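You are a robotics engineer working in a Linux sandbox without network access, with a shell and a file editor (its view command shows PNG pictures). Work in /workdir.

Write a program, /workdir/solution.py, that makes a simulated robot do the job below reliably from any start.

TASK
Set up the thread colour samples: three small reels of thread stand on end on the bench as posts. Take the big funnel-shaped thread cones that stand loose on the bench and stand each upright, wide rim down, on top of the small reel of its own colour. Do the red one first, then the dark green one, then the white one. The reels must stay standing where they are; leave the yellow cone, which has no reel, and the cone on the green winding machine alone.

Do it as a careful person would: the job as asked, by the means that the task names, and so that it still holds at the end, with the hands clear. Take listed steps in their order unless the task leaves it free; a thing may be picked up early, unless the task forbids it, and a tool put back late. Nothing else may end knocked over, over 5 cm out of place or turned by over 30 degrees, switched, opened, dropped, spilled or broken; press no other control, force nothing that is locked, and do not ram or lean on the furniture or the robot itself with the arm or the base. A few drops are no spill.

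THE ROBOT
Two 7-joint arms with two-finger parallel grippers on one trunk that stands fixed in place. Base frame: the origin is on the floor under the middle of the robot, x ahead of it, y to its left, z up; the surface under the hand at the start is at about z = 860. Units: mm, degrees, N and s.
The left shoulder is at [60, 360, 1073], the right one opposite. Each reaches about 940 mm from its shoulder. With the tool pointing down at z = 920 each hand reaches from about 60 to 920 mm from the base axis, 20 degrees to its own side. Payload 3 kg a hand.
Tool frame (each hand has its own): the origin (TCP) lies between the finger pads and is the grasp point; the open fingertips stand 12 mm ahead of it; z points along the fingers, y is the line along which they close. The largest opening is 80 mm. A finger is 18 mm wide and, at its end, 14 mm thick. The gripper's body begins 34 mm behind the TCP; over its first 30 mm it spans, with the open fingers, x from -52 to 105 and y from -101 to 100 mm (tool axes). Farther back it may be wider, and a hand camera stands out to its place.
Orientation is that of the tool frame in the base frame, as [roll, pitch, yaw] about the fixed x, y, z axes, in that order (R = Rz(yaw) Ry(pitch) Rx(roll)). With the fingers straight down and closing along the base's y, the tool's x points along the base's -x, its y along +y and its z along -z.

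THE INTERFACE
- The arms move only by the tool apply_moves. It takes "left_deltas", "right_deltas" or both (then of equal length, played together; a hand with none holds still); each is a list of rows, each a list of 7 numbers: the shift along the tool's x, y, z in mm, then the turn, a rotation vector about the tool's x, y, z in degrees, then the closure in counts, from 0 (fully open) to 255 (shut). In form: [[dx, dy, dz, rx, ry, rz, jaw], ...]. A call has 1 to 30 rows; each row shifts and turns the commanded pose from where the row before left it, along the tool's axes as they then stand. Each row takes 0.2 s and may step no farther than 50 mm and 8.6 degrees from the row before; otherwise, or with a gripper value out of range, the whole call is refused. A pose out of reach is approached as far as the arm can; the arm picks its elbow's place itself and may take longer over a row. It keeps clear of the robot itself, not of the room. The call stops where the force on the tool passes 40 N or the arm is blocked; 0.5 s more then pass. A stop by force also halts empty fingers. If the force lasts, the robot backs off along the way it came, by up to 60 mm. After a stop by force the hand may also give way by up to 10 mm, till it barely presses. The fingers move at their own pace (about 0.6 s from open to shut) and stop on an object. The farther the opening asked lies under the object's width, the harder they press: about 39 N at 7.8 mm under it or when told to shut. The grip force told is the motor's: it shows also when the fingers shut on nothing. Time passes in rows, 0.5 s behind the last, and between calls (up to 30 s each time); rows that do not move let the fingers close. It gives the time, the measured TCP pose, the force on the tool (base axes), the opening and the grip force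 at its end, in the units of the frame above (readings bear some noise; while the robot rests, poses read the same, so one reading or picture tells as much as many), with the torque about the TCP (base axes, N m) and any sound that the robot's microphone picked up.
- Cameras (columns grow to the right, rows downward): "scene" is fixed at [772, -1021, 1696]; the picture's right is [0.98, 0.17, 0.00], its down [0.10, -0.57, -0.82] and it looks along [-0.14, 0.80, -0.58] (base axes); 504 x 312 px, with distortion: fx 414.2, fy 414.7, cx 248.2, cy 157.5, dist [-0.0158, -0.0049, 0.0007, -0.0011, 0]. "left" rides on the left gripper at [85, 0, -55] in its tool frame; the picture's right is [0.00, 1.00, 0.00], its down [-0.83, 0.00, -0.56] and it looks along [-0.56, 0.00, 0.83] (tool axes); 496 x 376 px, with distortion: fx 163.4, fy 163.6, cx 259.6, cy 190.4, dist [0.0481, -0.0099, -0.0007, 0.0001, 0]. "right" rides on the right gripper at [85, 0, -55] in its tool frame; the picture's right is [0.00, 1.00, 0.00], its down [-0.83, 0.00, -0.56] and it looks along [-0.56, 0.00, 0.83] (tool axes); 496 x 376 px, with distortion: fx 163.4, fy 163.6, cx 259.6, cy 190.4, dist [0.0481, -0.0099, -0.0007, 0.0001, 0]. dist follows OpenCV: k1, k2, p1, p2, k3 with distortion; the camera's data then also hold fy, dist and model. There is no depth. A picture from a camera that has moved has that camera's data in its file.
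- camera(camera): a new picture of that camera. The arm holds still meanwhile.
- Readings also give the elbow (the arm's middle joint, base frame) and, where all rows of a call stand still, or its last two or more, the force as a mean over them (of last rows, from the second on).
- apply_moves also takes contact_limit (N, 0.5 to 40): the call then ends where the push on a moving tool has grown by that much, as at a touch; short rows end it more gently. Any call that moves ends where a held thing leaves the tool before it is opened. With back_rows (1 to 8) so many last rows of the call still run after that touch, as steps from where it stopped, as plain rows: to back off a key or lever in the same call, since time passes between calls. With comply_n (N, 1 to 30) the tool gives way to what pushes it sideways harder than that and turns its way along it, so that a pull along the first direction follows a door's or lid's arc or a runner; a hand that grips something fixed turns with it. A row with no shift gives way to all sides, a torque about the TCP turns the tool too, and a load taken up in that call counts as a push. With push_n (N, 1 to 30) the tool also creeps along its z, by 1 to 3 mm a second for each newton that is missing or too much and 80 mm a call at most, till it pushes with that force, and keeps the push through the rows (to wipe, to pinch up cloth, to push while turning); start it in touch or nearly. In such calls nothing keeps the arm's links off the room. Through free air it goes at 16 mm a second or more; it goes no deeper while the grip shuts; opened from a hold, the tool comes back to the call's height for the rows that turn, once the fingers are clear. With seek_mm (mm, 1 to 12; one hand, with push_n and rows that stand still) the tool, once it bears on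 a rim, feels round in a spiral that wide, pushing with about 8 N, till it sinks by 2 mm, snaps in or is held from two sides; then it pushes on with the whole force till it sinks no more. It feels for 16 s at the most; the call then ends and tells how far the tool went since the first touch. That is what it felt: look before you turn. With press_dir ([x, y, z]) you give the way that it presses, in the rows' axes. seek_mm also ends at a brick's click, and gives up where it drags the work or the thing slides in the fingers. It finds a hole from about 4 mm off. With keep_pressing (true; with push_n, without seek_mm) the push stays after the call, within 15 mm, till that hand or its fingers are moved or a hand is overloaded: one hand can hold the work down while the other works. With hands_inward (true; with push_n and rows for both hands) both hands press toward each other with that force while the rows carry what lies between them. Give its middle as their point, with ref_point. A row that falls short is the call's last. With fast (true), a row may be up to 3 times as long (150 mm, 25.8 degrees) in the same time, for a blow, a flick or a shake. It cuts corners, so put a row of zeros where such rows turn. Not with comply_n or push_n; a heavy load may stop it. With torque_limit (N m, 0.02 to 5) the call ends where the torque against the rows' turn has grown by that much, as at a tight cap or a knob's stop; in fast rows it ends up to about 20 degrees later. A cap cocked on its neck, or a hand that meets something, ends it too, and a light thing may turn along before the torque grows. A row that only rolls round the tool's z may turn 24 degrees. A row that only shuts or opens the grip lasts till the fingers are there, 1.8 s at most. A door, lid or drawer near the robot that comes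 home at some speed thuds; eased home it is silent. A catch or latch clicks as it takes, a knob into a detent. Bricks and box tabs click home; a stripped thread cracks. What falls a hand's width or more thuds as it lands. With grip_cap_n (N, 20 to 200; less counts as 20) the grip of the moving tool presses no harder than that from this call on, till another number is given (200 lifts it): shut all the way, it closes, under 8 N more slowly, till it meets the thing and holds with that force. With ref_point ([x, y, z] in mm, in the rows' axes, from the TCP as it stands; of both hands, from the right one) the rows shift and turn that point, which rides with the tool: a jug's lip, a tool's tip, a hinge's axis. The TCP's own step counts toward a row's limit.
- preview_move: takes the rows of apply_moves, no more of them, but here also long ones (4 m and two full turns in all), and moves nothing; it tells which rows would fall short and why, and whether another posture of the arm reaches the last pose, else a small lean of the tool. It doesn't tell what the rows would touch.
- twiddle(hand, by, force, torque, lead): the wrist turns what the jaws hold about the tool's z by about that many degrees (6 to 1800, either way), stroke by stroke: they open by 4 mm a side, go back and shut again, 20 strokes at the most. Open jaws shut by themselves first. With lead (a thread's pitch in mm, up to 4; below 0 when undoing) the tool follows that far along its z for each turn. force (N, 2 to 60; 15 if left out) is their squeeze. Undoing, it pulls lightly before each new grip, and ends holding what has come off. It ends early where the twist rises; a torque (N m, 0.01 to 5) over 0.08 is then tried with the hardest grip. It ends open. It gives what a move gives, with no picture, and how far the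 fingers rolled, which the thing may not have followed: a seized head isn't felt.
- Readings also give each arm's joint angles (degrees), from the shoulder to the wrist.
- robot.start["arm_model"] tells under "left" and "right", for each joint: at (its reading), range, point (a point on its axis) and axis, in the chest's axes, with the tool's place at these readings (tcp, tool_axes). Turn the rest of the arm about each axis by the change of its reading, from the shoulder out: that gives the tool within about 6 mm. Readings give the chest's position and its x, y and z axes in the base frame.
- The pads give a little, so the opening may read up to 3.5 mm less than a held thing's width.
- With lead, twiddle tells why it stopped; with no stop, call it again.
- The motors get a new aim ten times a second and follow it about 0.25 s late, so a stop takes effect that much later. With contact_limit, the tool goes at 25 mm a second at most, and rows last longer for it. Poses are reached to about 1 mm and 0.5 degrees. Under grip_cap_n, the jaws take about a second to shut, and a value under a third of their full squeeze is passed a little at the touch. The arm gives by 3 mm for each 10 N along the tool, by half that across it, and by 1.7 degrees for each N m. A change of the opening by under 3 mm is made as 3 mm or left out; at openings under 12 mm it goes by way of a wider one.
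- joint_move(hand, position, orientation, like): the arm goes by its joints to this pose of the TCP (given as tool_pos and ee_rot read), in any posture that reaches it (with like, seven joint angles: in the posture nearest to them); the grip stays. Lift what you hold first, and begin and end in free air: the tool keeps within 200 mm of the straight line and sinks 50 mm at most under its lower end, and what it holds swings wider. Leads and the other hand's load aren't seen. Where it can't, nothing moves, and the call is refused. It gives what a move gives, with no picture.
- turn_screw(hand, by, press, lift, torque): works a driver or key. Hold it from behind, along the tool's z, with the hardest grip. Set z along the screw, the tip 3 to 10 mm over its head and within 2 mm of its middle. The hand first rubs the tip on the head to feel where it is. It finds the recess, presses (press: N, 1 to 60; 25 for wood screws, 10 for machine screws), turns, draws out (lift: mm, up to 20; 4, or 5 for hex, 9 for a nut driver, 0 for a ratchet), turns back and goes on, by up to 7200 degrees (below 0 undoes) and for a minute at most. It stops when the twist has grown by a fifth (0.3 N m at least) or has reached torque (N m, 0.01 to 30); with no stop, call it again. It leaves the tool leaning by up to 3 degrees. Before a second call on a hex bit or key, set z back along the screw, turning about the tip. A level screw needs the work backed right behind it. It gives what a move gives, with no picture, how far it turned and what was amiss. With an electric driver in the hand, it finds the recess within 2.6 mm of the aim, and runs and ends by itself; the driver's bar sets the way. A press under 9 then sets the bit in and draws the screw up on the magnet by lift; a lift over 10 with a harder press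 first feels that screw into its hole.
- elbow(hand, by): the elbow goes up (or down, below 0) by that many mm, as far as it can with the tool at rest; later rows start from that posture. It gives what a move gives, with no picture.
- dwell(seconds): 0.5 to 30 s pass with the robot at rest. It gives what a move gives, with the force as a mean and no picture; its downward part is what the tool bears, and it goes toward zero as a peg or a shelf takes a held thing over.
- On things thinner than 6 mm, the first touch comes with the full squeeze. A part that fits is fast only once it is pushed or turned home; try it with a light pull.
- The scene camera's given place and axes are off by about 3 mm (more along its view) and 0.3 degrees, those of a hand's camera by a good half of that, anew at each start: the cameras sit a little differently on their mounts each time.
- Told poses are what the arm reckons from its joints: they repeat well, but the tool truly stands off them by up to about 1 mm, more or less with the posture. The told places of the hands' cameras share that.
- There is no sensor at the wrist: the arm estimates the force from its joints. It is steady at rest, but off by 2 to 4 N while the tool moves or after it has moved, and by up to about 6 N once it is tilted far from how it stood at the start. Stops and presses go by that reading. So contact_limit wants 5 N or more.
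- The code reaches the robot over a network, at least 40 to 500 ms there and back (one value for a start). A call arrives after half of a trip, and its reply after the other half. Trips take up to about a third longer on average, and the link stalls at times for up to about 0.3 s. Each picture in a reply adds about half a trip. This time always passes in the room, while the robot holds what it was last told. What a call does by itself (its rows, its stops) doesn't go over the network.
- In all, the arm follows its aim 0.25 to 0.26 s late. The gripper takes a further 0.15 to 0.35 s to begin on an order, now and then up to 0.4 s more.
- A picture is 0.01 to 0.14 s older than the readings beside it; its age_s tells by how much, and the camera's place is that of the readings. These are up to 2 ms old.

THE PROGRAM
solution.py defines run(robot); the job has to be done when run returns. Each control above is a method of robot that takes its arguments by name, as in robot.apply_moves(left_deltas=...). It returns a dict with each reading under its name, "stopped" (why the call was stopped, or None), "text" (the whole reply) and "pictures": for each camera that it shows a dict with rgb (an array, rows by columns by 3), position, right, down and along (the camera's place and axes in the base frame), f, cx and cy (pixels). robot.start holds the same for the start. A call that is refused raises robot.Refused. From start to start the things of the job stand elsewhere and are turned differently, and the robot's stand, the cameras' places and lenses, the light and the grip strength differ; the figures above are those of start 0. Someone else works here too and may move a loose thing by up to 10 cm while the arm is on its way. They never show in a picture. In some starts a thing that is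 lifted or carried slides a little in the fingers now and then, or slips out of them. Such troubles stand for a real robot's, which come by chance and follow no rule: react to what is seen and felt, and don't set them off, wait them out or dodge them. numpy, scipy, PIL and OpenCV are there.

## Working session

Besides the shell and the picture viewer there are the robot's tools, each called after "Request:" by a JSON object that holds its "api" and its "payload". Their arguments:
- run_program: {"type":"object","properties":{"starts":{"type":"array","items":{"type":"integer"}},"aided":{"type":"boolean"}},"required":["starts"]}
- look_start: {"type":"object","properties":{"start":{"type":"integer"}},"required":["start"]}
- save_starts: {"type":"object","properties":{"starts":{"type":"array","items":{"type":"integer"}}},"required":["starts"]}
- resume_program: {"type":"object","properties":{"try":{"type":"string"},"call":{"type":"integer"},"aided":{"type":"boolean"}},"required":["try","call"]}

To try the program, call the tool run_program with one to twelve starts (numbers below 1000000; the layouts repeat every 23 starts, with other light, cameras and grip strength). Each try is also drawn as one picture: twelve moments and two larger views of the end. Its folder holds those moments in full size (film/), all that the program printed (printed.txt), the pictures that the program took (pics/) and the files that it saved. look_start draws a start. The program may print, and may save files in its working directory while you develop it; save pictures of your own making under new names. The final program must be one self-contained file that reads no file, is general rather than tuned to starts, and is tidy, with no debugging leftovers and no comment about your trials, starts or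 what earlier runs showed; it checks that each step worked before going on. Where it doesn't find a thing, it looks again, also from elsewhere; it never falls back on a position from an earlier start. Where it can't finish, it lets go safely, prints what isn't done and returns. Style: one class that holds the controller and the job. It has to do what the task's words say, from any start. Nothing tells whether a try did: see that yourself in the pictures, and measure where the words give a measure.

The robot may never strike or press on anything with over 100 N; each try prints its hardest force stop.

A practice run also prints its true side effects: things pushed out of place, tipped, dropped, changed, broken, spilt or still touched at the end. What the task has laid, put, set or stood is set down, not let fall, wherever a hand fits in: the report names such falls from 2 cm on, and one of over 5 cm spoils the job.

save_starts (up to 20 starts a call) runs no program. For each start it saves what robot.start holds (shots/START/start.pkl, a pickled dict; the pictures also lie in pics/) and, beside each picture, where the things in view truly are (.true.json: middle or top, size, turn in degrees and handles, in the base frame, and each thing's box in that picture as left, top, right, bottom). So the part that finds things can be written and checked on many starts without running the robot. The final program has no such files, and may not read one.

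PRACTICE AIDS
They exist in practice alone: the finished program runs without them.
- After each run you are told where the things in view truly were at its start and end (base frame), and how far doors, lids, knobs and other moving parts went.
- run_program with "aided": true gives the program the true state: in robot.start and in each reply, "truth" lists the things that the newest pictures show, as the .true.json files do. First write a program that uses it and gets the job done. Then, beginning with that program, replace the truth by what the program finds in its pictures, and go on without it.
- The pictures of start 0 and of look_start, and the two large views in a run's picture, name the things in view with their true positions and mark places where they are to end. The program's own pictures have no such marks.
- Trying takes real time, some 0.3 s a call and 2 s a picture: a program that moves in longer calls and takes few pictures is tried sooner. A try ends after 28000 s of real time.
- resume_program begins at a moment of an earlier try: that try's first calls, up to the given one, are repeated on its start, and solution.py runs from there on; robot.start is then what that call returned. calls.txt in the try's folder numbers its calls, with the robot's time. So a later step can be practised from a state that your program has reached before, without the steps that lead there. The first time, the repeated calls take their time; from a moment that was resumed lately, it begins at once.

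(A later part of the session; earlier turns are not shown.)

Request:
{"api": "run_program", "payload": {"starts": [2,5,7,12,13,15,18,19,20,21,22,23], "aided": true}}

```text
start 2: the program ran to its end; ended at 521 s after 492 calls; force stops 0; side effects: none; picture: runs/009_start2/film.png
truly, at the start (base frame, mm): thread cone middle [918.0, -27.0, 917.0], turned -168.0 degrees; reel of thread middle [896.0, 148.0, 890.0], turned -52.0 degrees; thread cone middle [687.0, -182.0, 917.0], turned -79.0 degrees; reel of thread middle [834.0, 23.0, 890.0], turned 70.0 degrees; thread cone middle [652.0, -34.0, 917.0], turned 110.0 degrees; reel of thread middle [877.0, -121.0, 890.0], turned 95.0 degrees; coated screen middle [800.0, 370.0, 871.0], turned -90.0 degrees
truly, at the end (base frame, mm): thread cone middle [903.0, -31.0, 917.0], turned -150.0 degrees; reel of thread middle [896.0, 148.0, 890.0], turned -52.0 degrees; thread cone middle [687.0, -182.0, 917.0], turned -79.0 degrees; reel of thread middle [834.0, 23.0, 890.0], turned 70.0 degrees; thread cone middle [652.0, -34.0, 917.0], turned 110.0 degrees; reel of thread middle [877.0, -121.0, 890.0], turned 95.0 degrees; coated screen middle [800.0, 370.0, 871.0], turned -90.0 degrees; bare screen middle [800.0, -400.0, 871.0], turned -90.0 degrees
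 head 21 via [800. 120. 860.] up cpu 1.1
PLAN 172s red up right [39. 88.  0.  0.] head 21 via [800. 120. 860.] up cpu 1.1
The red cone: the hand did not get round the cone.
PLAN 188s red up right [39. 88.  0.  0.] head 21 via [800. 120. 860.] up cpu 1.1
PLAN 201s red up right [39. 88.  0.  0.] head 21 via [800. 120. 860.] up cpu 1.1
PLAN 213s red up right [39. 88.  0.  0.] head 21 via [800. 120. 860.] up cpu 1.0
PLAN 226s red up right [39. 88.  0.  0.] head 21 via [800. 120. 860.] up cpu 1.1
The red cone: the hand did not get round the cone.
PLAN 242s red up right [39. 88.  0.  0.] head 21 via [800. 120. 860.] up cpu 1.0
PLAN 255s red up right [39. 88.  0.  0.] head 21 via [800. 120. 860.] up cpu 1.1
PLAN 268s red up right [39. 88.  0.  0.] head 21 via [800. 120. 860.] up cpu 1.0
PLAN 280s red up right [39. 88.  0.  0.] head 21 via [800. 120. 860.] up cpu 1.0
The red cone: the hand did not get round the cone.
PLAN 296s red up right [39. 88.  0.  0.] head 21 via [800. 120. 860.] up cpu 1.0
PLAN 308s red up right [39. 88.  0.  0.] head 21 via [800. 120. 860.] up cpu 1.0
PLAN 321s red up right [39. 88.  0.  0.] head 21 via [800. 120. 860.] up cpu 1.0
PLAN 333s red up right [39. 88.  0.  0.] head 21 via [800. 120. 860.] up cpu 1.0
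The red cone: the hand did not get round the cone.
PLAN 350s red up right [39. 88.  0.  0.] head 21 via [800. 120. 860.] up cpu 1.0
PLAN 362s red up right [39. 88.  0.  0.] head 21 via [800. 120. 860.] up cpu 1.0
PLAN 375s red up right [39. 88.  0.  0.] head 21 via [800. 120. 860.] up cpu 1.0
PLAN 387s red up right [39. 88.  0.  0.] head 21 via [800. 120. 860.] up cpu 1.0
The red cone: the hand did not get round the cone.
PLAN 403s red up right [39. 88.  0.  0.] head 21 via [800. 120. 860.] up cpu 1.0
PLAN 416s red up right [39. 88.  0.  0.] head 21 via [800. 120. 860.] up cpu 1.1
PLAN 429s red up right [39. 88.  0.  0.] head 21 via [800. 120. 860.] up cpu 1.1
PLAN 441s red up right [39. 88.  0.  0.] head 21 via [800. 120. 860.] up cpu 1.1
The red cone: the hand did not get round the cone.
PLAN 457s red up right [39. 88.  0.  0.] head 21 via [800. 120. 860.] up cpu 1.2
PLAN 471s red up right [39. 88.  0.  0.] head 21 via [800. 120. 860.] up cpu 1.1
PLAN 484s red up right [39. 88.  0.  0.] head 21 via [800. 120. 860.] up cpu 1.2
PLAN 496s red up right [39. 88.  0.  0.] head 21 via [800. 120. 860.] up cpu 1.1
The red cone: the hand did not get round the cone.
Not done: the red cone, the green cone, the white cone.
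cpu 92.8 clock 520.0

start 5: the program ran to its end; ended at 103 s after 68 calls; force stops 0; side effects: none; picture: runs/009_start5/film.png
truly, at the start (base frame, mm): thread cone middle [620.0, -53.0, 917.0], turned 19.0 degrees; reel of thread middle [850.0, 144.0, 890.0], turned 34.0 degrees; thread cone middle [675.0, -177.0, 917.0], turned -129.0 degrees; reel of thread middle [729.0, 2.0, 890.0], turned -91.0 degrees; thread cone middle [625.0, 71.0, 917.0], turned 10.0 degrees; reel of thread middle [864.0, -44.0, 890.0], turned -15.0 degrees; coated screen middle [750.0, 370.0, 871.0], turned -90.0 degrees; bare screen middle [750.0, -400.0, 871.0], turned -90.0 degrees; thread cone middle [926.0, 50.0, 917.0], turned 180.0 degrees
truly, at the end (base frame, mm): thread cone middle [850.0, 146.0, 977.0], turned 17.0 degrees; reel of thread middle [853.0, 142.0, 890.0], turned 35.0 degrees; thread cone middle [728.0, 3.0, 977.0], turned -129.0 degrees; reel of thread middle [729.0, 2.0, 890.0], turned -91.0 degrees; thread cone middle [864.0, -42.0, 977.0], turned 6.0 degrees; reel of thread middle [864.0, -44.0, 890.0], turned -15.0 degrees; coated screen middle [750.0, 370.0, 871.0], turned -90.0 degrees; bare screen middle [750.0, -400.0, 871.0], turned -90.0 degrees; thread cone middle [926.0, 50.0, 917.0], turned 180.0 degrees
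truly, parts that move: exposure unit power switch slides from 0 (shut) to 16 (open) mm: -0 at the start, -0 to -0 on the way, -0 at the end
PLAN 3s red up left [20. 88.  0.  0.] head -56 cpu 0.1
PLAN 41s green up right [20. 88.  0.  0.] head 17 cpu 0.1
PLAN 70s white up right [27. 88.  0.  0.] head 31 cpu 0.1
All three cones stand on their reels.
cpu 9.6 clock 102.4

start 7: the program ran to its end; ended at 150 s after 85 calls; force stops 0; side effects: none; picture: runs/009_start7/film.png
truly, at the start (base frame, mm): thread cone middle [630.0, -70.0, 917.0], turned 172.0 degrees; reel of thread middle [676.0, 104.0, 890.0], turned 2.0 degrees; thread cone middle [656.0, 29.0, 917.0], turned 175.0 degrees; reel of thread middle [912.0, -76.0, 890.0], turned -60.0 degrees; thread cone middle [576.0, 180.0, 917.0], turned 180.0 degrees; reel of thread middle [814.0, -115.0, 890.0], turned -108.0 degrees
truly, at the end (base frame, mm): thread cone middle [675.0, 102.0, 977.0], turned 168.0 degrees; reel of thread middle [676.0, 104.0, 890.0], turned 2.0 degrees; thread cone middle [911.0, -78.0, 977.0], turned 136.0 degrees; reel of thread middle [912.0, -76.0, 890.0], turned -60.0 degrees; thread cone middle [816.0, -116.0, 977.0], turned 161.0 degrees; reel of thread middle [814.0, -115.0, 890.0], turned -108.0 degrees; thread cone middle [886.0, 100.0, 917.0], turned 180.0 degrees; bare screen middle [800.0, -350.0, 871.0], turned -90.0 degrees; coated screen middle [800.0, 420.0, 871.0], turned -90.0 degrees
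PLAN 4s red up right [20. 88.  0.  0.] head 27 cpu 0.1
PLAN 12s red up right [20. 88.  0.  0.] head 19 cpu 0.1
PLAN 46s green up right [39. 88.  0.  0.] head 63 cpu 0.1
PLAN 81s white up right [20. 88.  0.  0.] head 26 cpu 0.1
The white cone: the cone slid too far in the fingers.
PLAN 111s white up right [20. 88.  0.  0.] head 20 cpu 0.1
All three cones stand on their reels.
cpu 11.1 clock 147.9

start 12: the program ran to its end; ended at 124 s after 86 calls; force stops 0; side effects: none; picture: runs/009_start12/film.png
truly, at the start (base frame, mm): thread cone middle [598.0, 42.0, 917.0], turned -53.0 degrees; reel of thread middle [878.0, 158.0, 890.0], turned 10.0 degrees; thread cone middle [557.0, -126.0, 917.0], turned 43.0 degrees; reel of thread middle [760.0, 1.0, 890.0], turned 36.0 degrees; thread cone middle [584.0, 141.0, 917.0], turned 166.0 degrees; reel of thread middle [827.0, -31.0, 890.0], turned -15.0 degrees; coated screen middle [750.0, 370.0, 871.0], turned -90.0 degrees; bare screen middle [750.0, -400.0, 871.0], turned -90.0 degrees
truly, at the end (base frame, mm): thread cone middle [881.0, 156.0, 977.0], turned -113.0 degrees; reel of thread middle [878.0, 158.0, 890.0], turned 10.0 degrees; thread cone middle [759.0, 0.0, 977.0], turned 48.0 degrees; reel of thread middle [760.0, 1.0, 890.0], turned 36.0 degrees; thread cone middle [830.0, -30.0, 977.0], turned 123.0 degrees; reel of thread middle [827.0, -31.0, 890.0], turned -15.0 degrees; coated screen middle [750.0, 370.0, 871.0], turned -90.0 degrees; bare screen middle [750.0, -400.0, 871.0], turned -90.0 degrees
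truly, parts that move: exposure unit power switch slides from 0 (shut) to 16 (open) mm: -0 at the start, -0 to -0 on the way, -0 at the end
PLAN 3s red up left [20. 88.  0.  0.] head 49 cpu 0.1
PLAN 33s green up left [20. 88.  0.  0.] head -45 cpu 0.1
The green cone: the cone slid too far in the fingers.
PLAN 57s green up right [20. 88.  0.  0.] head 29 cpu 0.1
PLAN 88s white up right [20. 88.  0.  0.] head 43 cpu 0.1
All three cones stand on their reels.
cpu 10.5 clock 123.5

start 13: the program ran to its end; ended at 111 s after 67 calls; force stops 0; side effects: none; picture: runs/009_start13/film.png
truly, at the start (base frame, mm): thread cone middle [595.0, -57.0, 917.0], turned -16.0 degrees; reel of thread middle [695.0, 116.0, 890.0], turned -18.0 degrees; thread cone middle [663.0, -168.0, 917.0], turned -4.0 degrees; reel of thread middle [720.0, -73.0, 890.0], turned 106.0 degrees; thread cone middle [536.0, 105.0, 917.0], turned -174.0 degrees; reel of thread middle [795.0, -132.0, 890.0], turned -125.0 degrees; bare screen middle [750.0, -400.0, 871.0], turned -90.0 degrees
truly, at the end (base frame, mm): thread cone middle [698.0, 116.0, 977.0], turned -11.0 degrees; reel of thread middle [695.0, 116.0, 890.0], turned -18.0 degrees; thread cone middle [721.0, -72.0, 977.0], turned -1.0 degrees; reel of thread middle [720.0, -73.0, 890.0], turned 106.0 degrees; thread cone middle [797.0, -134.0, 977.0], turned 139.0 degrees; reel of thread middle [795.0, -132.0, 890.0], turned -125.0 degrees; coated screen middle [750.0, 370.0, 871.0], turned -90.0 degrees; bare screen middle [750.0, -400.0, 871.0], turned -90.0 degrees
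PLAN 4s red up left [20. 88.  0.  0.] head -38 cpu 0.1
PLAN 37s green up left [20. 88.  0.  0.] head -41 cpu 0.1
PLAN 67s white up right [12. 88.  0.  0.] head 44 cpu 0.1
All three cones stand on their reels.
cpu 8.3 clock 109.7

start 15: the program ran to its end; ended at 156 s after 103 calls; force stops 0; side effects: none; picture: runs/009_start15/film.png
truly, at the start (base frame, mm): thread cone middle [783.0, -130.0, 917.0], turned -106.0 degrees; reel of thread middle [785.0, 62.0, 890.0], turned 65.0 degrees; thread cone middle [666.0, -191.0, 917.0], turned 166.0 degrees; reel of thread middle [698.0, 29.0, 890.0], turned 64.0 degrees; thread cone middle [658.0, 108.0, 917.0], turned -77.0 degrees; reel of thread middle [897.0, -165.0, 890.0], turned -142.0 degrees; coated screen middle [800.0, 320.0, 871.0], turned -90.0 degrees
truly, at the end (base frame, mm): thread cone middle [785.0, 61.0, 977.0], turned -93.0 degrees; reel of thread middle [785.0, 62.0, 890.0], turned 65.0 degrees; thread cone middle [697.0, 28.0, 977.0], turned -173.0 degrees; reel of thread middle [698.0, 29.0, 890.0], turned 64.0 degrees; thread cone middle [899.0, -164.0, 977.0], turned -35.0 degrees; reel of thread middle [897.0, -165.0, 890.0], turned -142.0 degrees; coated screen middle [800.0, 320.0, 871.0], turned -90.0 degrees
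PLAN 3s red up right [20. 88.  0.  0.] head -12 cpu 0.1
The red cone: the cone slid too far in the fingers.
PLAN 30s red up left [20. 88.  0.  0.] head -26 cpu 0.1
PLAN 60s green up left [20. 88.  0.  0.] head -42 cpu 0.1
The green cone: the cone slid too far in the fingers.
PLAN 82s green up left [20. 88.  0.  0.] head -35 cpu 0.1
PLAN 110s white up right [27. 88.  0.  0.] head -42 cpu 0.1
All three cones stand on their reels.
cpu 13.9 clock 155.6

start 18: the program ran to its end; ended at 139 s after 100 calls; force stops 0; side effects: none; picture: runs/009_start18/film.png
truly, at the start (base frame, mm): thread cone middle [911.0, 56.0, 917.0], turned -175.0 degrees; reel of thread middle [955.0, 144.0, 890.0], turned -8.0 degrees; thread cone middle [678.0, -155.0, 917.0], turned 32.0 degrees; reel of thread middle [905.0, -49.0, 890.0], turned -108.0 degrees; thread cone middle [795.0, 150.0, 917.0], turned -39.0 degrees; reel of thread middle [817.0, -92.0, 890.0], turned 105.0 degrees; bare screen middle [800.0, -400.0, 871.0], turned -90.0 degrees
truly, at the end (base frame, mm): thread cone middle [956.0, 144.0, 977.0], turned 159.0 degrees; reel of thread middle [955.0, 144.0, 890.0], turned -8.0 degrees; thread cone middle [903.0, -48.0, 977.0], turned 34.0 degrees; reel of thread middle [905.0, -49.0, 890.0], turned -108.0 degrees; thread cone middle [819.0, -91.0, 977.0], turned -11.0 degrees; reel of thread middle [817.0, -92.0, 890.0], turned 105.0 degrees; coated screen middle [800.0, 370.0, 871.0], turned -90.0 degrees; bare screen middle [800.0, -400.0, 871.0], turned -90.0 degrees
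truly, parts that move: exposure unit power switch slides from 0 (shut) to 16 (open) mm: -0 at the start, -0 to -0 on the way, -0 at the end
PLAN 4s red up left [45. 88.  0.  0.] head 1 cpu 0.1
PLAN 32s green up right [39. 88.  0.  0.] head 18 cpu 0.1
PLAN 64s white up left [33. 88.  0.  0.] head -16 cpu 0.1
PLAN 80s white up right [33. 88.  0.  0.] head 38 cpu 0.1
The white cone: the cone slid too far in the fingers.
PLAN 107s white up right [20. 88.  0.  0.] head 27 cpu 0.1
All three cones stand on their reels.
cpu 14.1 clock 138.8

start 19: the program ran to its end; ended at 133 s after 86 calls; force stops 0; side effects: none; picture: runs/009_start19/film.png
truly, at the start (base frame, mm): thread cone middle [766.0, 67.0, 917.0], turned 13.0 degrees; reel of thread middle [861.0, 125.0, 890.0], turned 58.0 degrees; thread cone middle [664.0, -172.0, 917.0], turned -134.0 degrees; reel of thread middle [856.0, -25.0, 890.0], turned 67.0 degrees; thread cone middle [607.0, 43.0, 917.0], turned 46.0 degrees; reel of thread middle [821.0, -152.0, 890.0], turned -149.0 degrees; coated screen middle [800.0, 370.0, 871.0], turned -90.0 degrees; bare screen middle [800.0, -400.0, 871.0], turned -90.0 degrees
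truly, at the end (base frame, mm): thread cone middle [864.0, 125.0, 977.0], turned 14.0 degrees; reel of thread middle [861.0, 125.0, 890.0], turned 58.0 degrees; thread cone middle [855.0, -25.0, 977.0], turned -134.0 degrees; reel of thread middle [856.0, -25.0, 890.0], turned 67.0 degrees; thread cone middle [821.0, -151.0, 977.0], turned 41.0 degrees; reel of thread middle [821.0, -152.0, 890.0], turned -149.0 degrees; coated screen middle [800.0, 370.0, 871.0], turned -90.0 degrees; bare screen middle [800.0, -400.0, 871.0], turned -90.0 degrees
truly, parts that move: exposure unit power switch slides from 0 (shut) to 16 (open) mm: -0 at the start, -0 to -0 on the way, -0 at the end
PLAN 4s red up left [20. 88.  0.  0.] head -23 cpu 0.1
PLAN 36s green up right [27. 88.  0.  0.] head 17 cpu 0.1
PLAN 70s white up right [20. 88.  0.  0.] head 36 cpu 0.1
PLAN 74s white up right [20. 88.  0.  0.] head 33 cpu 0.1
The white cone: the cone slid too far in the fingers.
PLAN 98s white up right [20. 88.  0.  0.] head 19 cpu 0.1
All three cones stand on their reels.
cpu 11.9 clock 131.3

start 20: the program ran to its end; ended at 127 s after 87 calls; force stops 0; side effects: none; picture: runs/009_start20/film.png
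truly, at the start (base frame, mm): thread cone middle [648.0, -65.0, 917.0], turned 50.0 degrees; reel of thread middle [747.0, 126.0, 890.0], turned -49.0 degrees; thread cone middle [595.0, -167.0, 917.0], turned 15.0 degrees; reel of thread middle [869.0, -79.0, 890.0], turned 96.0 degrees; thread cone middle [626.0, 157.0, 917.0], turned 156.0 degrees; reel of thread middle [924.0, -166.0, 890.0], turned 5.0 degrees
truly, at the end (base frame, mm): thread cone middle [748.0, 125.0, 977.0], turned 64.0 degrees; reel of thread middle [747.0, 126.0, 890.0], turned -49.0 degrees; thread cone middle [868.0, -82.0, 977.0], turned 14.0 degrees; reel of thread middle [869.0, -79.0, 890.0], turned 96.0 degrees; thread cone middle [927.0, -166.0, 977.0], turned 164.0 degrees; reel of thread middle [924.0, -166.0, 890.0], turned 5.0 degrees; coated screen middle [750.0, 370.0, 871.0], turned -90.0 degrees; bare screen middle [750.0, -400.0, 871.0], turned -90.0 degrees
truly, parts that move: exposure unit power switch slides from 0 (shut) to 16 (open) mm: -0 at the start, -0 to -0 on the way, -0 at the end
PLAN 4s red up left [20. 88.  0.  0.] head -56 cpu 0.1
PLAN 12s red up left [20. 88.  0.  0.] head -33 cpu 0.1
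The red cone: the cone slid too far in the fingers.
PLAN 34s red up left [20. 88.  0.  0.] head -26 cpu 0.1
PLAN 58s green up right [27. 88.  0.  0.] head 20 cpu 0.1
PLAN 87s white up right [50. 88.  0.  0.] head 42 cpu 0.1
All three cones stand on their reels.
cpu 10.8 clock 126.7

start 21: the program ran to its end; ended at 90 s after 65 calls; force stops 0; side effects: none; picture: runs/009_start21/film.png
truly, at the start (base frame, mm): thread cone middle [726.0, -55.0, 917.0], turned -2.0 degrees; reel of thread middle [530.0, 88.0, 890.0], turned -161.0 degrees; thread cone middle [540.0, -140.0, 917.0], turned -112.0 degrees; reel of thread middle [627.0, -121.0, 890.0], turned 67.0 degrees; thread cone middle [615.0, 19.0, 917.0], turned 131.0 degrees; reel of thread middle [863.0, -238.0, 890.0], turned 96.0 degrees; coated screen middle [750.0, 320.0, 871.0], turned -90.0 degrees; thread cone middle [849.0, 0.0, 917.0], turned 180.0 degrees
truly, at the end (base frame, mm): thread cone middle [530.0, 88.0, 977.0], turned 2.0 degrees; reel of thread middle [530.0, 88.0, 890.0], turned -161.0 degrees; thread cone middle [626.0, -124.0, 977.0], turned -115.0 degrees; reel of thread middle [627.0, -121.0, 890.0], turned 67.0 degrees; thread cone middle [864.0, -239.0, 977.0], turned 30.0 degrees; reel of thread middle [863.0, -238.0, 890.0], turned 96.0 degrees; coated screen middle [750.0, 320.0, 871.0], turned -90.0 degrees; thread cone middle [849.0, 0.0, 917.0], turned 180.0 degrees; bare screen middle [750.0, -450.0, 871.0], turned -90.0 degrees
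truly, parts that move: exposure unit power switch slides from 0 (shut) to 16 (open) mm: -0 at the start, -0 to -0 on the way, -0 at the end
PLAN 4s red up right [20. 88.  0.  0.] head 18 cpu 0.1
PLAN 32s green up right [20. 88.  0.  0.] head 24 cpu 0.1
PLAN 57s white up right [12. 88.  0.  0.] head 129 cpu 0.1
All three cones stand on their reels.
cpu 7.7 clock 89.5

start 22: the program ran to its end; ended at 113 s after 67 calls; force stops 0; side effects: none; picture: runs/009_start22/film.png
truly, at the start (base frame, mm): thread cone middle [586.0, 115.0, 917.0], turned -60.0 degrees; reel of thread middle [888.0, 133.0, 890.0], turned -144.0 degrees; thread cone middle [535.0, -149.0, 917.0], turned 109.0 degrees; reel of thread middle [855.0, 15.0, 890.0], turned -51.0 degrees; thread cone middle [771.0, 87.0, 917.0], turned -81.0 degrees; reel of thread middle [805.0, -115.0, 890.0], turned -158.0 degrees; bare screen middle [750.0, -350.0, 871.0], turned -90.0 degrees; coated screen middle [750.0, 420.0, 871.0], turned -90.0 degrees
truly, at the end (base frame, mm): thread cone middle [889.0, 134.0, 977.0], turned -57.0 degrees; reel of thread middle [888.0, 133.0, 890.0], turned -144.0 degrees; thread cone middle [853.0, 14.0, 977.0], turned 110.0 degrees; reel of thread middle [855.0, 15.0, 890.0], turned -51.0 degrees; thread cone middle [805.0, -113.0, 977.0], turned -80.0 degrees; reel of thread middle [805.0, -115.0, 890.0], turned -158.0 degrees; bare screen middle [750.0, -350.0, 871.0], turned -90.0 degrees; coated screen middle [750.0, 420.0, 871.0], turned -90.0 degrees
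PLAN 3s red up left [27. 88.  0.  0.] head -25 cpu 0.1
PLAN 39s green up right [33. 88.  0.  0.] head 24 cpu 0.1
PLAN 76s white up right [20. 88.  0.  0.] head 12 cpu 0.1
All three cones stand on their reels.
cpu 8.3 clock 111.7

start 23: the program ran to its end; ended at 365 s after 345 calls; force stops 0; side effects: thread cone tipped; picture: runs/009_start23/film.png
truly, at the start (base frame, mm): thread cone middle [674.0, 51.0, 917.0], turned -128.0 degrees; reel of thread middle [855.0, -7.0, 890.0], turned 132.0 degrees; thread cone middle [562.0, -148.0, 917.0], turned 1.0 degrees; reel of thread middle [842.0, -106.0, 890.0], turned 20.0 degrees; thread cone middle [541.0, 91.0, 917.0], turned 81.0 degrees; reel of thread middle [872.0, -235.0, 890.0], turned -166.0 degrees; bare screen middle [750.0, -450.0, 871.0], turned -90.0 degrees; coated screen middle [750.0, 320.0, 871.0], turned -90.0 degrees
truly, at the end (base frame, mm): thread cone middle [854.0, -7.0, 977.0], turned -126.0 degrees; reel of thread middle [855.0, -7.0, 890.0], turned 132.0 degrees; thread cone middle [841.0, -106.0, 977.0], turned -5.0 degrees; reel of thread middle [842.0, -106.0, 890.0], turned 20.0 degrees; thread cone middle [771.0, -309.0, 902.0], turned 124.0 degrees; reel of thread middle [872.0, -235.0, 890.0], turned -166.0 degrees; coated screen middle [750.0, 320.0, 871.0], turned -90.0 degrees; bare screen middle [750.0, -451.0, 871.0], turned -90.0 degrees
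truly, parts that move: exposure unit power switch slides from 0 (shut) to 16 (open) mm: -0 at the start, -0 to -0 on the way, -0 at the end
PLAN 3s red up right [33. 88.  0.  0.] head 22 cpu 0.1
PLAN 32s green up right [20. 88.  0.  0.] head 23 cpu 0.1
The green cone: the cone slid too far in the fingers.
PLAN 53s green up right [20. 88.  0.  0.] head 19 cpu 0.1
PLAN 75s white up right [20. 88.  0.  0.] head 43 cpu 0.1
The white cone: the cone slid too far in the fingers.
PLAN 99s white up right [20. 88.  0.  0.] head 9 cpu 0.1
STOP 114.0 stopped in row 5 (right hand): the held thing left the tool; the commanded pose 
The white cone: the cone slipped out of the fingers.
The white cone: cannot find the white cone.
The white cone: cannot find the white cone.
The white cone: cannot find the white cone.
The white cone: cannot find the white cone.
The white cone: cannot find the white cone.
The white cone: cannot find the white cone.
The white cone: cannot find the white cone.
The white cone: cannot find the white cone.
Not done: the white cone.
cpu 68.0 clock 364.4
```

```bash
cd /workdir; head -60 runs/009_start2/trace.txt | cut -c1-250; echo; sed -n '/PLAN 75s/,/cannot find/p' runs/009_start23/trace.txt | cut -c1-250 | head -44; echo; head -30 runs/009_start5/trace.txt | cut -c1-250
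```

```text
     1.4 r rows  3 [599.8, -164.4, 1169.7] [179.9, 9.7, -164.8] q[11, -4, 9, 111, 0, 63, 5] w80.0 F[1.8, -1.4, -0.1] 
     3.0 l rows  3 [599.4, 165.1, 1170.1] [-180.0, 10.0, 165.1] q[13, -4, 7, 111, 0, 63, 5] w80.0 F[1.1, -1.0, 0.0] 
LOOK0 l/r/s 1.0s cr(1,0,0) 0.97/3.0 cg(-0,-0,0) 0.99/3.0 cy[1012,12,860] 0.98/2.2 cw(-0,0,0) 0.95/3.0 rr(1,1,0) 0.99/2.0 rg(0,1,0) 0.94/2.3 rw(-0,0,0) 0.98/2.2 
>>> PLAN 3s red up right [45. 88.  0.  0.] head 27 via [790. 170. 860.] up cpu 1.0
     8.5 l rows  7 [560.0, 400.8, 1200.3] [-179.7, 15.3, 134.8] q[6, -17, -14, 120, 9, 67, -55] w80.0 F[0.2, -1.3, 1.2] 
    11.8 r rows 10 [919.4, -26.5, 1027.2] [-179.9, 44.8, -152.6] q[16, 66, 11, 40, -6, 31, -7] w80.0 F[0.2, -0.9, -0.9] 
LOOK1 r 0.1s cr(-1,1,0) 1.00/1.0 cy~0.96/0.2 rr(0,0,0) 0.98/1.0 
    13.5 r rows  3 [917.9, -26.7, 993.9] [-179.8, 45.0, -152.6] q[16, 67, 11, 43, -6, 26, -7] w80.0 F[0.6, 1.1, -0.3] 
    16.2 r rows 10 [917.1, -26.3, 947.7] [-179.8, 45.0, -152.6] q[16, 71, 11, 42, -6, 23, -8] w80.0 F[-0.1, 1.0, -1.8] 
LOOK2 r 0.1s cr(1,2,0) 0.94/1.0 rr(0,-0,0) 0.96/1.0 rg~0.15/0.3 
    18.5 r rows  1 [917.3, -26.7, 947.2] [179.7, 45.2, -153.1] q[16, 71, 11, 42, -5, 23, -7] w45.2 F[-0.3, 1.2, -0.1] 
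    19.6 r rows  2 [917.5, -26.8, 963.1] [179.8, 45.2, -153.0] q[16, 69, 11, 43, -5, 24, -7] w45.2 F[0.2, 1.0, -1.7] 
    22.3 r rows 20 [860.0, -48.0, 1023.4] [-179.6, 45.4, -152.8] q[13, 45, 11, 77, -5, 13, -5] w0.0 F[-0.4, -0.6, 0.5] stopped in row 4 (right hand): the held thing left the tool; the commanded 
>>> The red cone: the cone slipped out of the fingers.
    23.9 r rows  1 [860.1, -48.1, 1023.2] [-179.6, 45.3, -152.8] q[13, 45, 11, 77, -5, 13, -5] w80.0 F[-0.5, -0.5, 0.2] 
    25.9 r rows  6 [860.2, -48.3, 1089.5] [-179.7, 45.3, -152.8] q[12, 41, 12, 75, -5, 20, -5] w80.0 F[-1.9, 0.5, -0.1] 
LOOK3 l/r/s 0.3s cr(0,2,0) 0.99/3.0 cg(-0,-0,0) 0.96/1.0 cy(0,0,0) 0.79/3.0 cw(-1,-0,0) 0.95/2.0 rr(0,0,0) 0.98/1.9 rg(1,1,0) 0.92/1.2 rw(0,0,0) 0.87/1.2 
>>> PLAN 26s red up right [39. 88.  0.  0.] head 21 via [800. 120. 860.] up cpu 1.1
    30.0 r rows  3 [902.8, -29.6, 1015.6] [-179.8, 39.2, -158.2] q[19, 60, 6, 47, -7, 33, 2] w80.0 F[-0.4, 0.9, -0.5] 
LOOK4 r 0.1s cr(-0,2,0) 1.00/1.0 cy~0.96/0.2 rr(0,0,0) 0.99/1.0 rg~0.83/0.1 
    31.6 r rows  2 [902.9, -29.1, 992.5] [179.7, 39.0, -159.1] q[19, 62, 5, 48, -7, 32, 3] w80.0 F[0.1, 1.6, -1.0] 
    34.1 r rows  9 [902.8, -29.6, 948.9] [179.7, 39.0, -159.1] q[19, 65, 5, 48, -7, 28, 3] w80.0 F[0.2, 1.1, 0.9] 
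LOOK5 r 0.1s cr(1,2,0) 0.96/1.0 rr~0.95/0.3 rg~0.36/1.0 rw~0.72/0.7 MISSING [('reel', 'green')]
LOOK6 l/r/s 0.6s cr(1,2,0) 0.87/3.0 cg~0.89/0.4 cy(1,0,0) 0.96/2.0 cw(-1,-0,0) 0.91/2.0 rr~0.60/1.9 rg~0.61/2.1 rw~0.55/1.2 MISSING [('reel', 'green')]
    38.3 r rows  6 [902.8, -29.6, 1014.3] [180.0, 38.6, -158.3] q[19, 61, 6, 46, -6, 34, 2] w80.0 F[0.0, 1.8, 0.5] 
LOOK7 l/r/s 0.2s cr(1,2,0) 0.93/3.0 cg~0.93/0.4 cy(0,0,0) 0.96/2.2 cw(-1,-0,0) 0.93/2.0 rr(0,0,0) 0.98/1.9 rg(0,1,0) 0.89/1.3 rw(1,1,0) 0.82/0.6 
>>> PLAN 38s red up right [39. 88.  0.  0.] head 21 via [800. 120. 860.] up cpu 1.0
    42.3 r rows  3 [903.3, -28.9, 1016.1] [-180.0, 39.3, -158.7] q[19, 61, 5, 47, -7, 33, 3] w80.0 F[-0.2, 0.0, -0.1] 
LOOK8 r 0.1s cr(0,2,0) 1.00/1.0 cy~0.95/0.2 rr(0,0,0) 0.99/1.0 rg~0.76/0.1 
    43.9 r rows  2 [903.4, -29.1, 992.6] [-179.9, 39.3, -158.7] q[19, 62, 5, 48, -7, 31, 3] w80.0 F[0.1, 0.0, -2.7] 
    46.4 r rows  9 [903.5, -29.3, 948.6] [179.8, 38.6, -158.8] q[19, 66, 5, 47, -7, 29, 3] w80.0 F[0.7, -0.1, 1.5] 
LOOK9 r 0.1s cr(1,2,0) 0.97/1.0 rr~0.98/0.3 rg~0.36/1.0 rw~0.67/0.7 MISSING [('reel', 'green')]
LOOK10 l/r/s 0.6s cr(1,2,0) 0.87/3.0 cg~0.94/0.4 cy(0,-0,0) 0.97/2.0 cw(-1,-1,0) 0.91/2.0 rr~0.61/2.0 rg~0.67/2.1 rw~0.63/1.1 MISSING [('reel', 'green')]
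    50.6 r rows  6 [903.8, -29.3, 1013.5] [179.8, 38.6, -158.8] q[19, 61, 5, 46, -6, 35, 2] w80.0 F[-0.2, 1.9, -1.0] 
LOOK11 l/r/s 0.2s cr(1,2,0) 0.93/3.0 cg~0.94/0.4 cy(0,0,0) 0.97/2.2 cw(-1,-1,0) 0.93/2.0 rr(0,-0,0) 0.98/1.9 rg(0,0,0) 0.88/1.3 rw(1,1,0) 0.82/0.6 
>>> PLAN 51s red up right [39. 88.  0.  0.] head 21 via [800. 120. 860.] up cpu 1.1
    54.7 r rows  3 [903.0, -28.9, 1015.8] [-179.6, 38.9, -158.4] q[19, 61, 5, 46, -7, 34, 3] w80.0 F[-0.1, 1.7, -1.7] 
LOOK12 r 0.1s cr(0,2,0) 1.00/1.0 cy~0.94/0.2 rr(0,0,0) 0.99/1.0 rg~0.81/0.1 
    56.2 r rows  2 [903.2, -29.2, 993.0] [-180.0, 39.4, -158.7] q[19, 62, 5, 48, -7, 31, 3] w80.0 F[0.9, 0.3, 1.4] 
    59.0 r rows 10 [903.2, -29.1, 948.0] [179.7, 39.1, -158.6] q[19, 66, 5, 48, -6, 28, 2] w80.0 F[-1.8, 0.0, -0.9] 
LOOK13 r 0.2s cr(1,2,0) 0.95/1.0 rr~0.93/0.3 rg~0.29/1.0 rw~0.66/0.7 MISSING [('reel', 'green')]
LOOK14 l/r/s 0.6s cr(1,2,0) 0.87/3.0 cg~0.95/0.3 cy(0,-0,0) 0.97/2.0 cw(-2,-1,0) 0.91/2.0 rr~0.58/1.9 rg~0.68/2.1 rw~0.55/1.1 MISSING [('reel', 'green')]
    63.1 r rows  6 [903.7, -29.1, 1015.5] [180.0, 38.7, -158.3] q[19, 61, 5, 46, -6, 35, 2] w80.0 F[-0.2, 0.7, 0.6] 
LOOK15 l/r/s 0.2s cr(0,2,0) 0.93/3.0 cg~0.95/0.3 cy(-0,0,0) 0.96/2.2 cw(-2,-1,0) 0.93/2.0 rr(0,-0,0) 0.98/1.9 rg(0,0,0) 0.90/1.3 rw(1,1,0) 0.78/0.6 
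>>> PLAN 63s red up right [39. 88.  0.  0.] head 21 via [800. 120. 860.] up cpu 1.2
    68.0 r rows  7 [903.7, -29.1, 1014.2] [179.7, 39.2, -158.6] q[19, 61, 6, 46, -6, 34, 2] w80.0 F[0.0, 1.3, -0.7] 
LOOK16 r 0.1s cr(0,2,0) 1.00/1.0 cy~0.97/0.2 rr(0,-0,0) 0.99/1.0 rg~0.69/0.1 
    69.6 r rows  2 [902.5, -29.3, 993.5] [180.0, 38.8, -158.8] q[19, 62, 5, 48, -6, 32, 3] w80.0 F[0.7, -0.9, 0.5] 
    72.4 r rows 10 [903.6, -29.4, 948.0] [-179.6, 39.0, -158.2] q[19, 66, 4, 48, -7, 28, 3] w80.0 F[-0.1, 2.0, -0.2] 
LOOK17 r 0.1s cr(1,2,0) 0.95/1.0 rr~0.96/0.3 rg~0.22/0.9 rw~0.67/0.7 MISSING [('reel', 'green')]
LOOK18 l/r/s 0.6s cr(1,2,0) 0.86/3.0 cg~0.94/0.3 cy(0,-0,0) 0.97/2.0 cw(-2,-1,0) 0.90/2.0 rr~0.58/1.9 rg~0.66/2.1 rw~0.60/1.1 MISSING [('reel', 'green')]
    76.5 r rows  6 [903.8, -29.4, 1014.1] [-179.6, 39.0, -158.3] q[19, 61, 5, 46, -6, 34, 2] w80.0 F[-0.6, 0.6, 0.4] 
LOOK19 l/r/s 0.2s cr(1,2,0) 0.93/3.0 cg~0.95/0.3 cy(-0,0,0) 0.96/2.2 cw(-2,-1,0) 0.94/2.0 rr(0,-0,0) 0.98/1.9 rg(0,0,0) 0.90/1.3 rw(1,1,0) 0.81/0.6 
>>> The red cone: the hand did not get round the cone.
    80.1 r rows  7 [903.8, -30.1, 1090.2] [-179.6, 39.0, -158.2] q[20, 61, 5, 34, -6, 45, 1] w80.0 F[-0.2, 0.8, -1.4] 
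LOOK20 l/r/s 0.2s cr(0,2,0) 0.99/2.8 cg(-0,-0,0) 0.97/0.6 cy(-0,0,0) 0.98/3.0 cw(-2,-1,0) 0.94/2.0 rr(1,0,0) 0.98/2.0 rg(0,0,0) 0.88/1.1 rw(1,1,0) 0.81/0.6 
>>> PLAN 80s red up right [39. 88.  0.  0.] head 21 via [800. 120. 860.] up cpu 1.1
    84.5 r rows  5 [902.8, -29.3, 1016.0] [179.5, 39.3, -158.8] q[19, 60, 5, 47, -6, 33, 2] w80.0 F[0.4, -0.2, 0.4] 
LOOK21 r 0.1s cr(0,2,0) 1.00/1.0 cy~0.94/0.2 rr(0,0,0) 0.98/1.0 rg~0.77/0.1 
    86.1 r rows  2 [903.2, -29.4, 991.8] [179.8, 38.8, -158.6] q[19, 62, 5, 47, -6, 32, 2] w80.0 F[-1.3, -0.7, -1.1] 

>>> PLAN 75s white up right [20. 88.  0.  0.] head 43 cpu 0.1
    79.5 r rows 15 [541.2, 93.7, 1006.4] [180.0, 19.9, -136.7] q[20, 17, 24, 115, -12, 30, 8] w79.9 F[-1.0, -0.6, -0.6] 
LOOK15 r 0.1s cr(-1,1,0) 1.00/1.0 cy~0.07/0.1 cw(-1,0,0) 0.88/1.0 rr(-0,2,0) 0.97/1.0 rg~0.91/0.5 
    80.5 r rows  1 [540.3, 91.0, 992.9] [179.9, 19.9, -136.7] q[20, 17, 24, 116, -13, 29, 9] w79.9 F[-1.6, 0.3, 1.1] 
    82.9 r rows  9 [540.3, 91.2, 948.3] [179.9, 19.9, -136.7] q[22, 22, 21, 117, -17, 24, 12] w79.9 F[-1.1, 0.9, 1.3] 
LOOK16 r 0.1s cr(-1,1,0) 0.94/0.8 cy~0.92/0.1 cw(-1,-0,0) 0.82/1.0 rr(-1,2,0) 0.98/1.0 
    85.0 r rows  1 [540.5, 90.9, 948.4] [179.9, 19.9, -136.7] q[22, 22, 21, 117, -17, 24, 12] w43.3 F[-1.0, 0.6, 1.3] 
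    86.0 r rows  2 [540.5, 90.4, 963.4] [179.9, 19.8, -136.8] q[21, 20, 22, 117, -16, 25, 10] w43.3 F[-0.9, 0.6, -3.2] 
    91.2 r rows 18 [776.5, -245.1, 964.3] [-179.7, 20.0, -140.9] q[-12, 32, 23, 99, -2, 35, -32] w39.2 F[-1.4, 2.5, 0.0] 
    92.6 r rows 12 [776.4, -245.1, 964.2] [-179.6, 20.0, -140.9] q[-12, 32, 23, 99, -2, 35, -32] w39.2 F[-1.3, 2.5, 0.3] stopped in row 4 (right hand): the force on the tool changed by as much as 
    93.9 r rows 11 [776.4, -245.1, 964.2] [-179.6, 20.0, -140.9] q[-12, 32, 23, 99, -2, 35, -32] w39.6 F[-1.3, 2.2, 0.2] stopped in row 4 (right hand): the force on the tool changed by as much as 
    95.3 r rows  1 [776.4, -245.1, 964.2] [-179.6, 20.0, -140.9] q[-12, 32, 23, 99, -2, 35, -32] w79.5 F[-1.4, 2.4, -0.2] 
    96.9 r rows  5 [776.5, -244.9, 1021.7] [-179.6, 20.0, -141.0] q[-13, 27, 24, 96, -1, 41, -32] w79.5 F[-0.5, -0.9, -1.8] 
LOOK17 r 0.1s cg(-0,1,0) 1.00/1.0 cy(2,3,0) 0.96/1.0 cw(-1,-1,0) 0.94/1.0 rr~0.99/0.5 rg(-0,2,0) 0.95/0.9 rw(-2,2,0) 0.97/0.8 
>>> The white cone: the cone slid too far in the fingers.
    98.9 r rows  6 [776.8, -245.7, 1090.5] [-179.6, 20.0, -140.9] q[-13, 24, 24, 91, 0, 50, -32] w79.5 F[-0.7, 0.4, -1.7] 
LOOK18 l/r/s 0.2s cr(-1,1,0) 0.98/2.7 cg(0,2,0) 0.97/2.9 cy(1,2,0) 0.94/3.0 cw(-1,0,0) 0.87/2.9 rr(-0,2,0) 0.95/1.3 rg(-0,2,0) 0.89/1.1 rw(-1,2,0) 0.97/0.8 
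>>> PLAN 99s white up right [20. 88.  0.  0.] head 9 cpu 0.1
   101.9 r rows  7 [776.5, -242.7, 1006.0] [179.6, 20.1, -170.9] q[-2, 26, 13, 99, -9, 35, 5] w79.5 F[1.0, -0.8, 1.0] 
LOOK19 r 0.1s cr(-2,1,0) 0.98/1.0 cg(0,2,0) 0.92/0.9 cy~0.71/0.1 cw(-1,0,0) 0.97/1.0 rr(-0,2,0) 0.99/1.0 rg(0,2,0) 0.90/0.9 
   102.9 r rows  1 [775.1, -243.3, 993.2] [-179.9, 20.0, -170.7] q[-2, 27, 12, 100, -10, 34, 6] w79.5 F[-0.1, -0.2, -0.6] 
   105.6 r rows 10 [776.3, -245.4, 946.9] [-179.9, 20.0, -170.7] q[-1, 31, 11, 101, -11, 29, 7] w79.5 F[-0.3, 0.3, 1.8] 
LOOK20 r 0.1s cr(-1,1,0) 0.99/0.6 cg~0.81/0.3 cw(-1,0,0) 0.93/0.9 rr(-0,2,0) 1.00/1.0 rg~0.71/1.0 
   106.6 r rows  1 [775.8, -243.1, 948.0] [-179.9, 20.0, -170.7] q[-1, 31, 11, 101, -11, 29, 7] w79.5 F[-0.7, -0.6, 0.4] 
   108.3 r rows  1 [775.8, -243.2, 948.1] [-180.0, 20.0, -170.7] q[-1, 31, 11, 101, -11, 29, 7] w43.3 F[-0.8, -0.7, 0.7] 
   109.3 r rows  2 [775.6, -243.3, 963.4] [-180.0, 19.9, -170.7] q[-1, 29, 12, 101, -10, 31, 6] w43.3 F[0.0, -1.6, -2.2] 
   112.5 r rows  8 [792.9, -237.8, 962.4] [179.6, 20.1, -151.8] q[-9, 34, 20, 95, -6, 34, -17] w43.3 F[-0.9, -1.7, -1.0] 
   114.0 r rows  7 [804.3, -236.6, 1018.4] [-179.6, 20.1, -144.6] q[-11, 33, 24, 89, -5, 43, -25] w0.0 F[-1.1, -0.1, 0.2] stopped in row 5 (right hand): the held thing left the tool; the commanded 
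>>> The white cone: the cone slipped out of the fingers.
   115.4 r rows  1 [804.2, -236.6, 1018.4] [-179.6, 20.1, -144.6] q[-11, 33, 23, 89, -5, 43, -25] w79.9 F[-0.9, -0.1, 0.2] 
   117.2 r rows  6 [804.3, -236.5, 1090.7] [-179.6, 20.1, -144.6] q[-11, 29, 24, 83, -4, 51, -25] w79.9 F[-1.0, 0.4, 0.0] 
LOOK21 l/r/s 0.6s cr(-1,2,0) 0.97/2.9 cg(0,2,0) 0.96/2.9 cy(1,2,0) 0.94/3.0 rr(-0,3,0) 0.96/1.1 rg(0,2,0) 0.89/1.0 rw(-1,2,0) 0.97/0.8 MISSING [('cone', 'white')]
LOOK22 l/r/s 0.6s cr(-1,2,0) 0.97/2.9 cg(0,3,0) 0.96/2.9 cy(1,2,0) 0.94/3.0 rr(-0,3,0) 0.95/1.1 rg(0,2,0) 0.89/1.0 rw(-1,2,0) 0.97/0.8 MISSING [('cone', 'white')]
   121.3 r rows  7 [599.6, -165.2, 1169.1] [179.9, 10.2, -165.2] q[-6, -5, 26, 112, 2, 62, 4] w79.9 F[0.5, 0.7, -0.4] 
   123.6 l rows  7 [600.0, 164.6, 1169.9] [179.9, 9.8, 165.2] q[16, -4, 4, 111, -1, 63, 6] w79.9 F[1.0, 0.5, -1.2] 
LOOK23 l/r/s 0.7s cr(-1,2,0) 0.99/3.0 cg(0,3,0) 0.98/2.5 cy(1,2,0) 0.94/3.0 rr(0,3,0) 0.97/1.3 rg(0,2,0) 0.89/0.8 rw(-1,2,0) 0.96/1.9 MISSING [('cone', 'white')]
   127.0 l rows  4 [729.3, 170.2, 1151.1] [-179.9, 5.3, 154.9] q[13, 22, 3, 77, 0, 75, -9] w79.9 F[-1.1, -0.5, 0.2] 
   129.6 r rows  4 [729.6, -170.4, 1150.6] [-179.9, 4.9, -155.1] q[-3, 24, 24, 77, -10, 76, -4] w79.9 F[0.1, 0.8, -1.1] 
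LOOK24 l/r/s 0.7s cr(-1,2,0) 0.96/3.0 cg(1,3,0) 0.99/1.8 cy(1,2,0) 0.96/3.0 rr(1,3,0) 0.98/1.1 rg(1,2,0) 0.91/0.6 rw(-1,1,0) 0.99/1.1 MISSING [('cone', 'white')]
   132.7 l rows  6 [540.6, 190.3, 1129.7] [179.7, 15.2, 139.7] q[13, -16, 4, 132, 9, 51, -27] w79.9 F[0.5, 0.3, -0.5] 
   134.7 r rows  6 [540.4, -190.8, 1128.9] [-179.7, 15.0, -139.9] q[-10, -18, 26, 131, 17, 52, -33] w79.9 F[1.0, 0.8, -0.3] 
LOOK25 l/r/s 0.7s cr(-1,2,0) 0.97/3.0 cg(1,3,0) 0.97/2.9 cy(1,1,0) 0.94/2.0 rr(0,2,0) 0.97/1.8 rg(0,2,0) 0.88/1.4 rw(-1,2,0) 0.82/1.7 MISSING [('cone', 'white')]
   138.0 l rows  6 [699.1, 300.7, 1169.8] [-179.8, 15.0, 110.1] q[7, 11, -6, 92, 16, 73, -73] w79.9 F[-2.4, -1.5, -0.5] 
   140.2 r rows  6 [699.6, -300.4, 1168.9] [179.5, 15.1, -110.0] q[-14, 12, 17, 92, 11, 72, -70] w79.9 F[-0.6, 2.0, -0.2] 

     1.4 l rows  3 [600.2, 164.8, 1170.0] [179.8, 10.0, 165.0] q[11, -4, 9, 111, 0, 63, 5] w79.9 F[0.8, 0.5, 0.9] 
     3.3 r rows  6 [599.8, -164.4, 1169.5] [180.0, 9.8, -164.9] q[10, -4, 10, 111, 0, 63, 5] w79.9 F[0.3, 0.4, 0.3] 
LOOK0 l/r/s 1.0s cr(0,2,0) 1.00/3.0 cg(0,2,0) 0.99/3.0 cy(1,2,0) 0.98/3.0 cw(-0,2,0) 0.98/3.0 rr(0,2,0) 0.99/2.0 rg(0,2,0) 0.95/2.3 rw(0,3,0) 0.95/2.1 
>>> PLAN 3s red up left [20. 88.  0.  0.] head -56 cpu 0.1
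     7.0 r rows  7 [559.1, -400.2, 1200.4] [-179.7, 15.2, -135.0] q[4, -17, -11, 121, 9, 67, -55] w79.9 F[1.2, -0.3, 0.9] 
    10.4 l rows  9 [619.8, -51.3, 1006.3] [180.0, 19.9, 123.8] q[18, 22, 18, 106, 1, 34, -22] w79.9 F[-0.9, 0.3, -0.2] 
LOOK1 l 0.1s cr(1,1,0) 1.00/1.0 cg(0,1,0) 1.00/0.8 cy(0,-1,0) 0.99/0.5 cw~0.93/0.1 rg(-0,-0,0) 0.97/1.0 rw(-0,0,0) 0.99/1.0 
    11.4 l rows  1 [620.4, -51.8, 992.7] [179.9, 20.0, 123.8] q[19, 23, 18, 107, 0, 33, -22] w79.9 F[0.2, 0.2, 1.2] 
    14.5 l rows  9 [621.6, -53.3, 948.0] [179.9, 19.9, 123.3] q[19, 27, 18, 108, -1, 28, -22] w79.9 F[0.0, 0.9, 1.0] 
LOOK2 l 0.1s cr(2,-1,0) 0.97/1.0 rg(-1,-0,0) 0.88/1.0 rw(-3,0,0) 0.93/0.6 
    16.8 l rows  1 [621.6, -53.3, 947.9] [179.8, 19.9, 123.3] q[19, 27, 17, 108, -1, 28, -22] w43.6 F[0.1, 0.5, 1.2] 
    17.8 l rows  2 [621.4, -53.6, 963.7] [179.9, 19.9, 123.3] q[19, 26, 18, 107, 0, 30, -22] w43.6 F[-0.2, -0.6, -1.7] 
    26.3 l rows 31 [783.3, 174.7, 962.2] [179.9, 20.0, 124.5] q[2, 35, 12, 90, 10, 41, -51] w42.3 F[-0.3, 0.2, -1.5] 
    29.2 l rows  7 [849.8, 147.0, 1032.1] [-180.0, 19.9, 125.1] q[6, 48, 10, 58, 6, 60, -45] w40.7 F[0.8, 0.5, -2.1] 
    32.1 l rows  7 [849.2, 145.8, 1041.7] [-179.9, 19.8, 124.6] q[7, 47, 11, 57, 6, 62, -45] w40.7 F[0.0, 0.0, -2.0] 
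LOOK3 l/s 0.3s cr(1,-1,-1)t1/0 HELD 0.98/1.0 cg(1,1,0) 0.98/2.0 cy(-0,-1,0) 0.98/1.0 cw~0.93/0.2 rr~0.97/0.4 rg(0,-0,0) 0.98/1.0 rw~0.75/1.5 
    33.9 l rows  3 [849.5, 146.5, 1029.5] [-179.9, 20.9, 124.6] q[6, 47, 11, 60, 7, 59, -46] w40.7 F[0.1, -0.1, 0.0] 
    36.8 l rows 16 [849.9, 145.9, 1018.5] [-180.0, 20.9, 124.5] q[6, 48, 11, 60, 7, 57, -46] w40.7 F[0.0, 0.2, 0.7] stopped in row 12 (left hand): the force on the tool changed by as much as 
    38.2 l rows  9 [849.9, 145.9, 1018.5] [-180.0, 20.9, 124.5] q[6, 48, 11, 61, 7, 57, -46] w40.7 F[0.1, 0.1, 1.0] stopped in row 4 (left hand): the force on the tool changed by as much as w
LOOK4 l 0.1s cr(1,-2,-1)t0/1 HELD 0.99/1.0 cg(1,1,0) 1.00/1.0 rr~0.87/0.1 rg(1,-0,0) 0.98/1.0 rw~0.73/1.0 
    39.7 l rows  1 [849.8, 145.9, 1018.4] [-180.0, 20.9, 124.5] q[6, 48, 11, 61, 7, 57, -46] w79.7 F[-0.2, -0.1, 0.3] 
    41.3 l rows  5 [849.6, 146.2, 1075.4] [-180.0, 20.9, 124.5] q[6, 47, 11, 53, 6, 65, -45] w79.7 F[0.1, 0.2, 0.7] 
LOOK5 l 0.1s cr(1,-0,0) 1.00/1.0 cg(1,1,0) 1.00/1.0 cw~0.93/0.3 rg(1,0,0) 0.97/1.0 rw~0.71/1.0 
>>> PLAN 41s green up right [20. 88.  0.  0.] head 17 cpu 0.1
    45.0 l rows 13 [559.8, 400.0, 1199.5] [-179.8, 15.3, 135.0] q[-12, -17, 2, 120, 14, 68, -59] w79.7 F[0.8, -1.2, 0.3] 
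    48.2 r rows 12 [675.8, -176.2, 1006.1] [-179.9, 20.0, -163.4] q[14, 12, 3, 120, -2, 28, 1] w79.9 F[1.2, 0.4, 0.7] 
LOOK6 r 0.1s cr(-0,1,0) 0.87/0.9 cg(1,2,0) 1.00/1.0 cy(-1,-0,0) 0.94/0.8 cw~0.98/0.4 rr(-1,3,0) 1.00/1.0 rg(1,1,0) 0.97/1.0 rw(-3,0,0) 0.95/1.0 
    49.3 r rows  1 [676.5, -175.1, 992.7] [-179.8, 20.0, -163.4] q[14, 14, 3, 120, -2, 27, 1] w79.9 F[2.3, 1.7, 0.8] 
    51.7 r rows  9 [674.5, -175.3, 948.2] [-179.9, 20.0, -163.4] q[14, 18, 2, 122, -2, 21, 2] w79.9 F[1.1, -0.3, 1.4] 
LOOK7 r 0.1s cr~0.90/0.1 cg(3,2,0) 0.91/1.0 cy(-1,0,0) 0.77/0.9 rr~0.97/0.4 rg(1,1,0) 0.97/1.0 rw(-3,0,0) 0.98/0.5 
```

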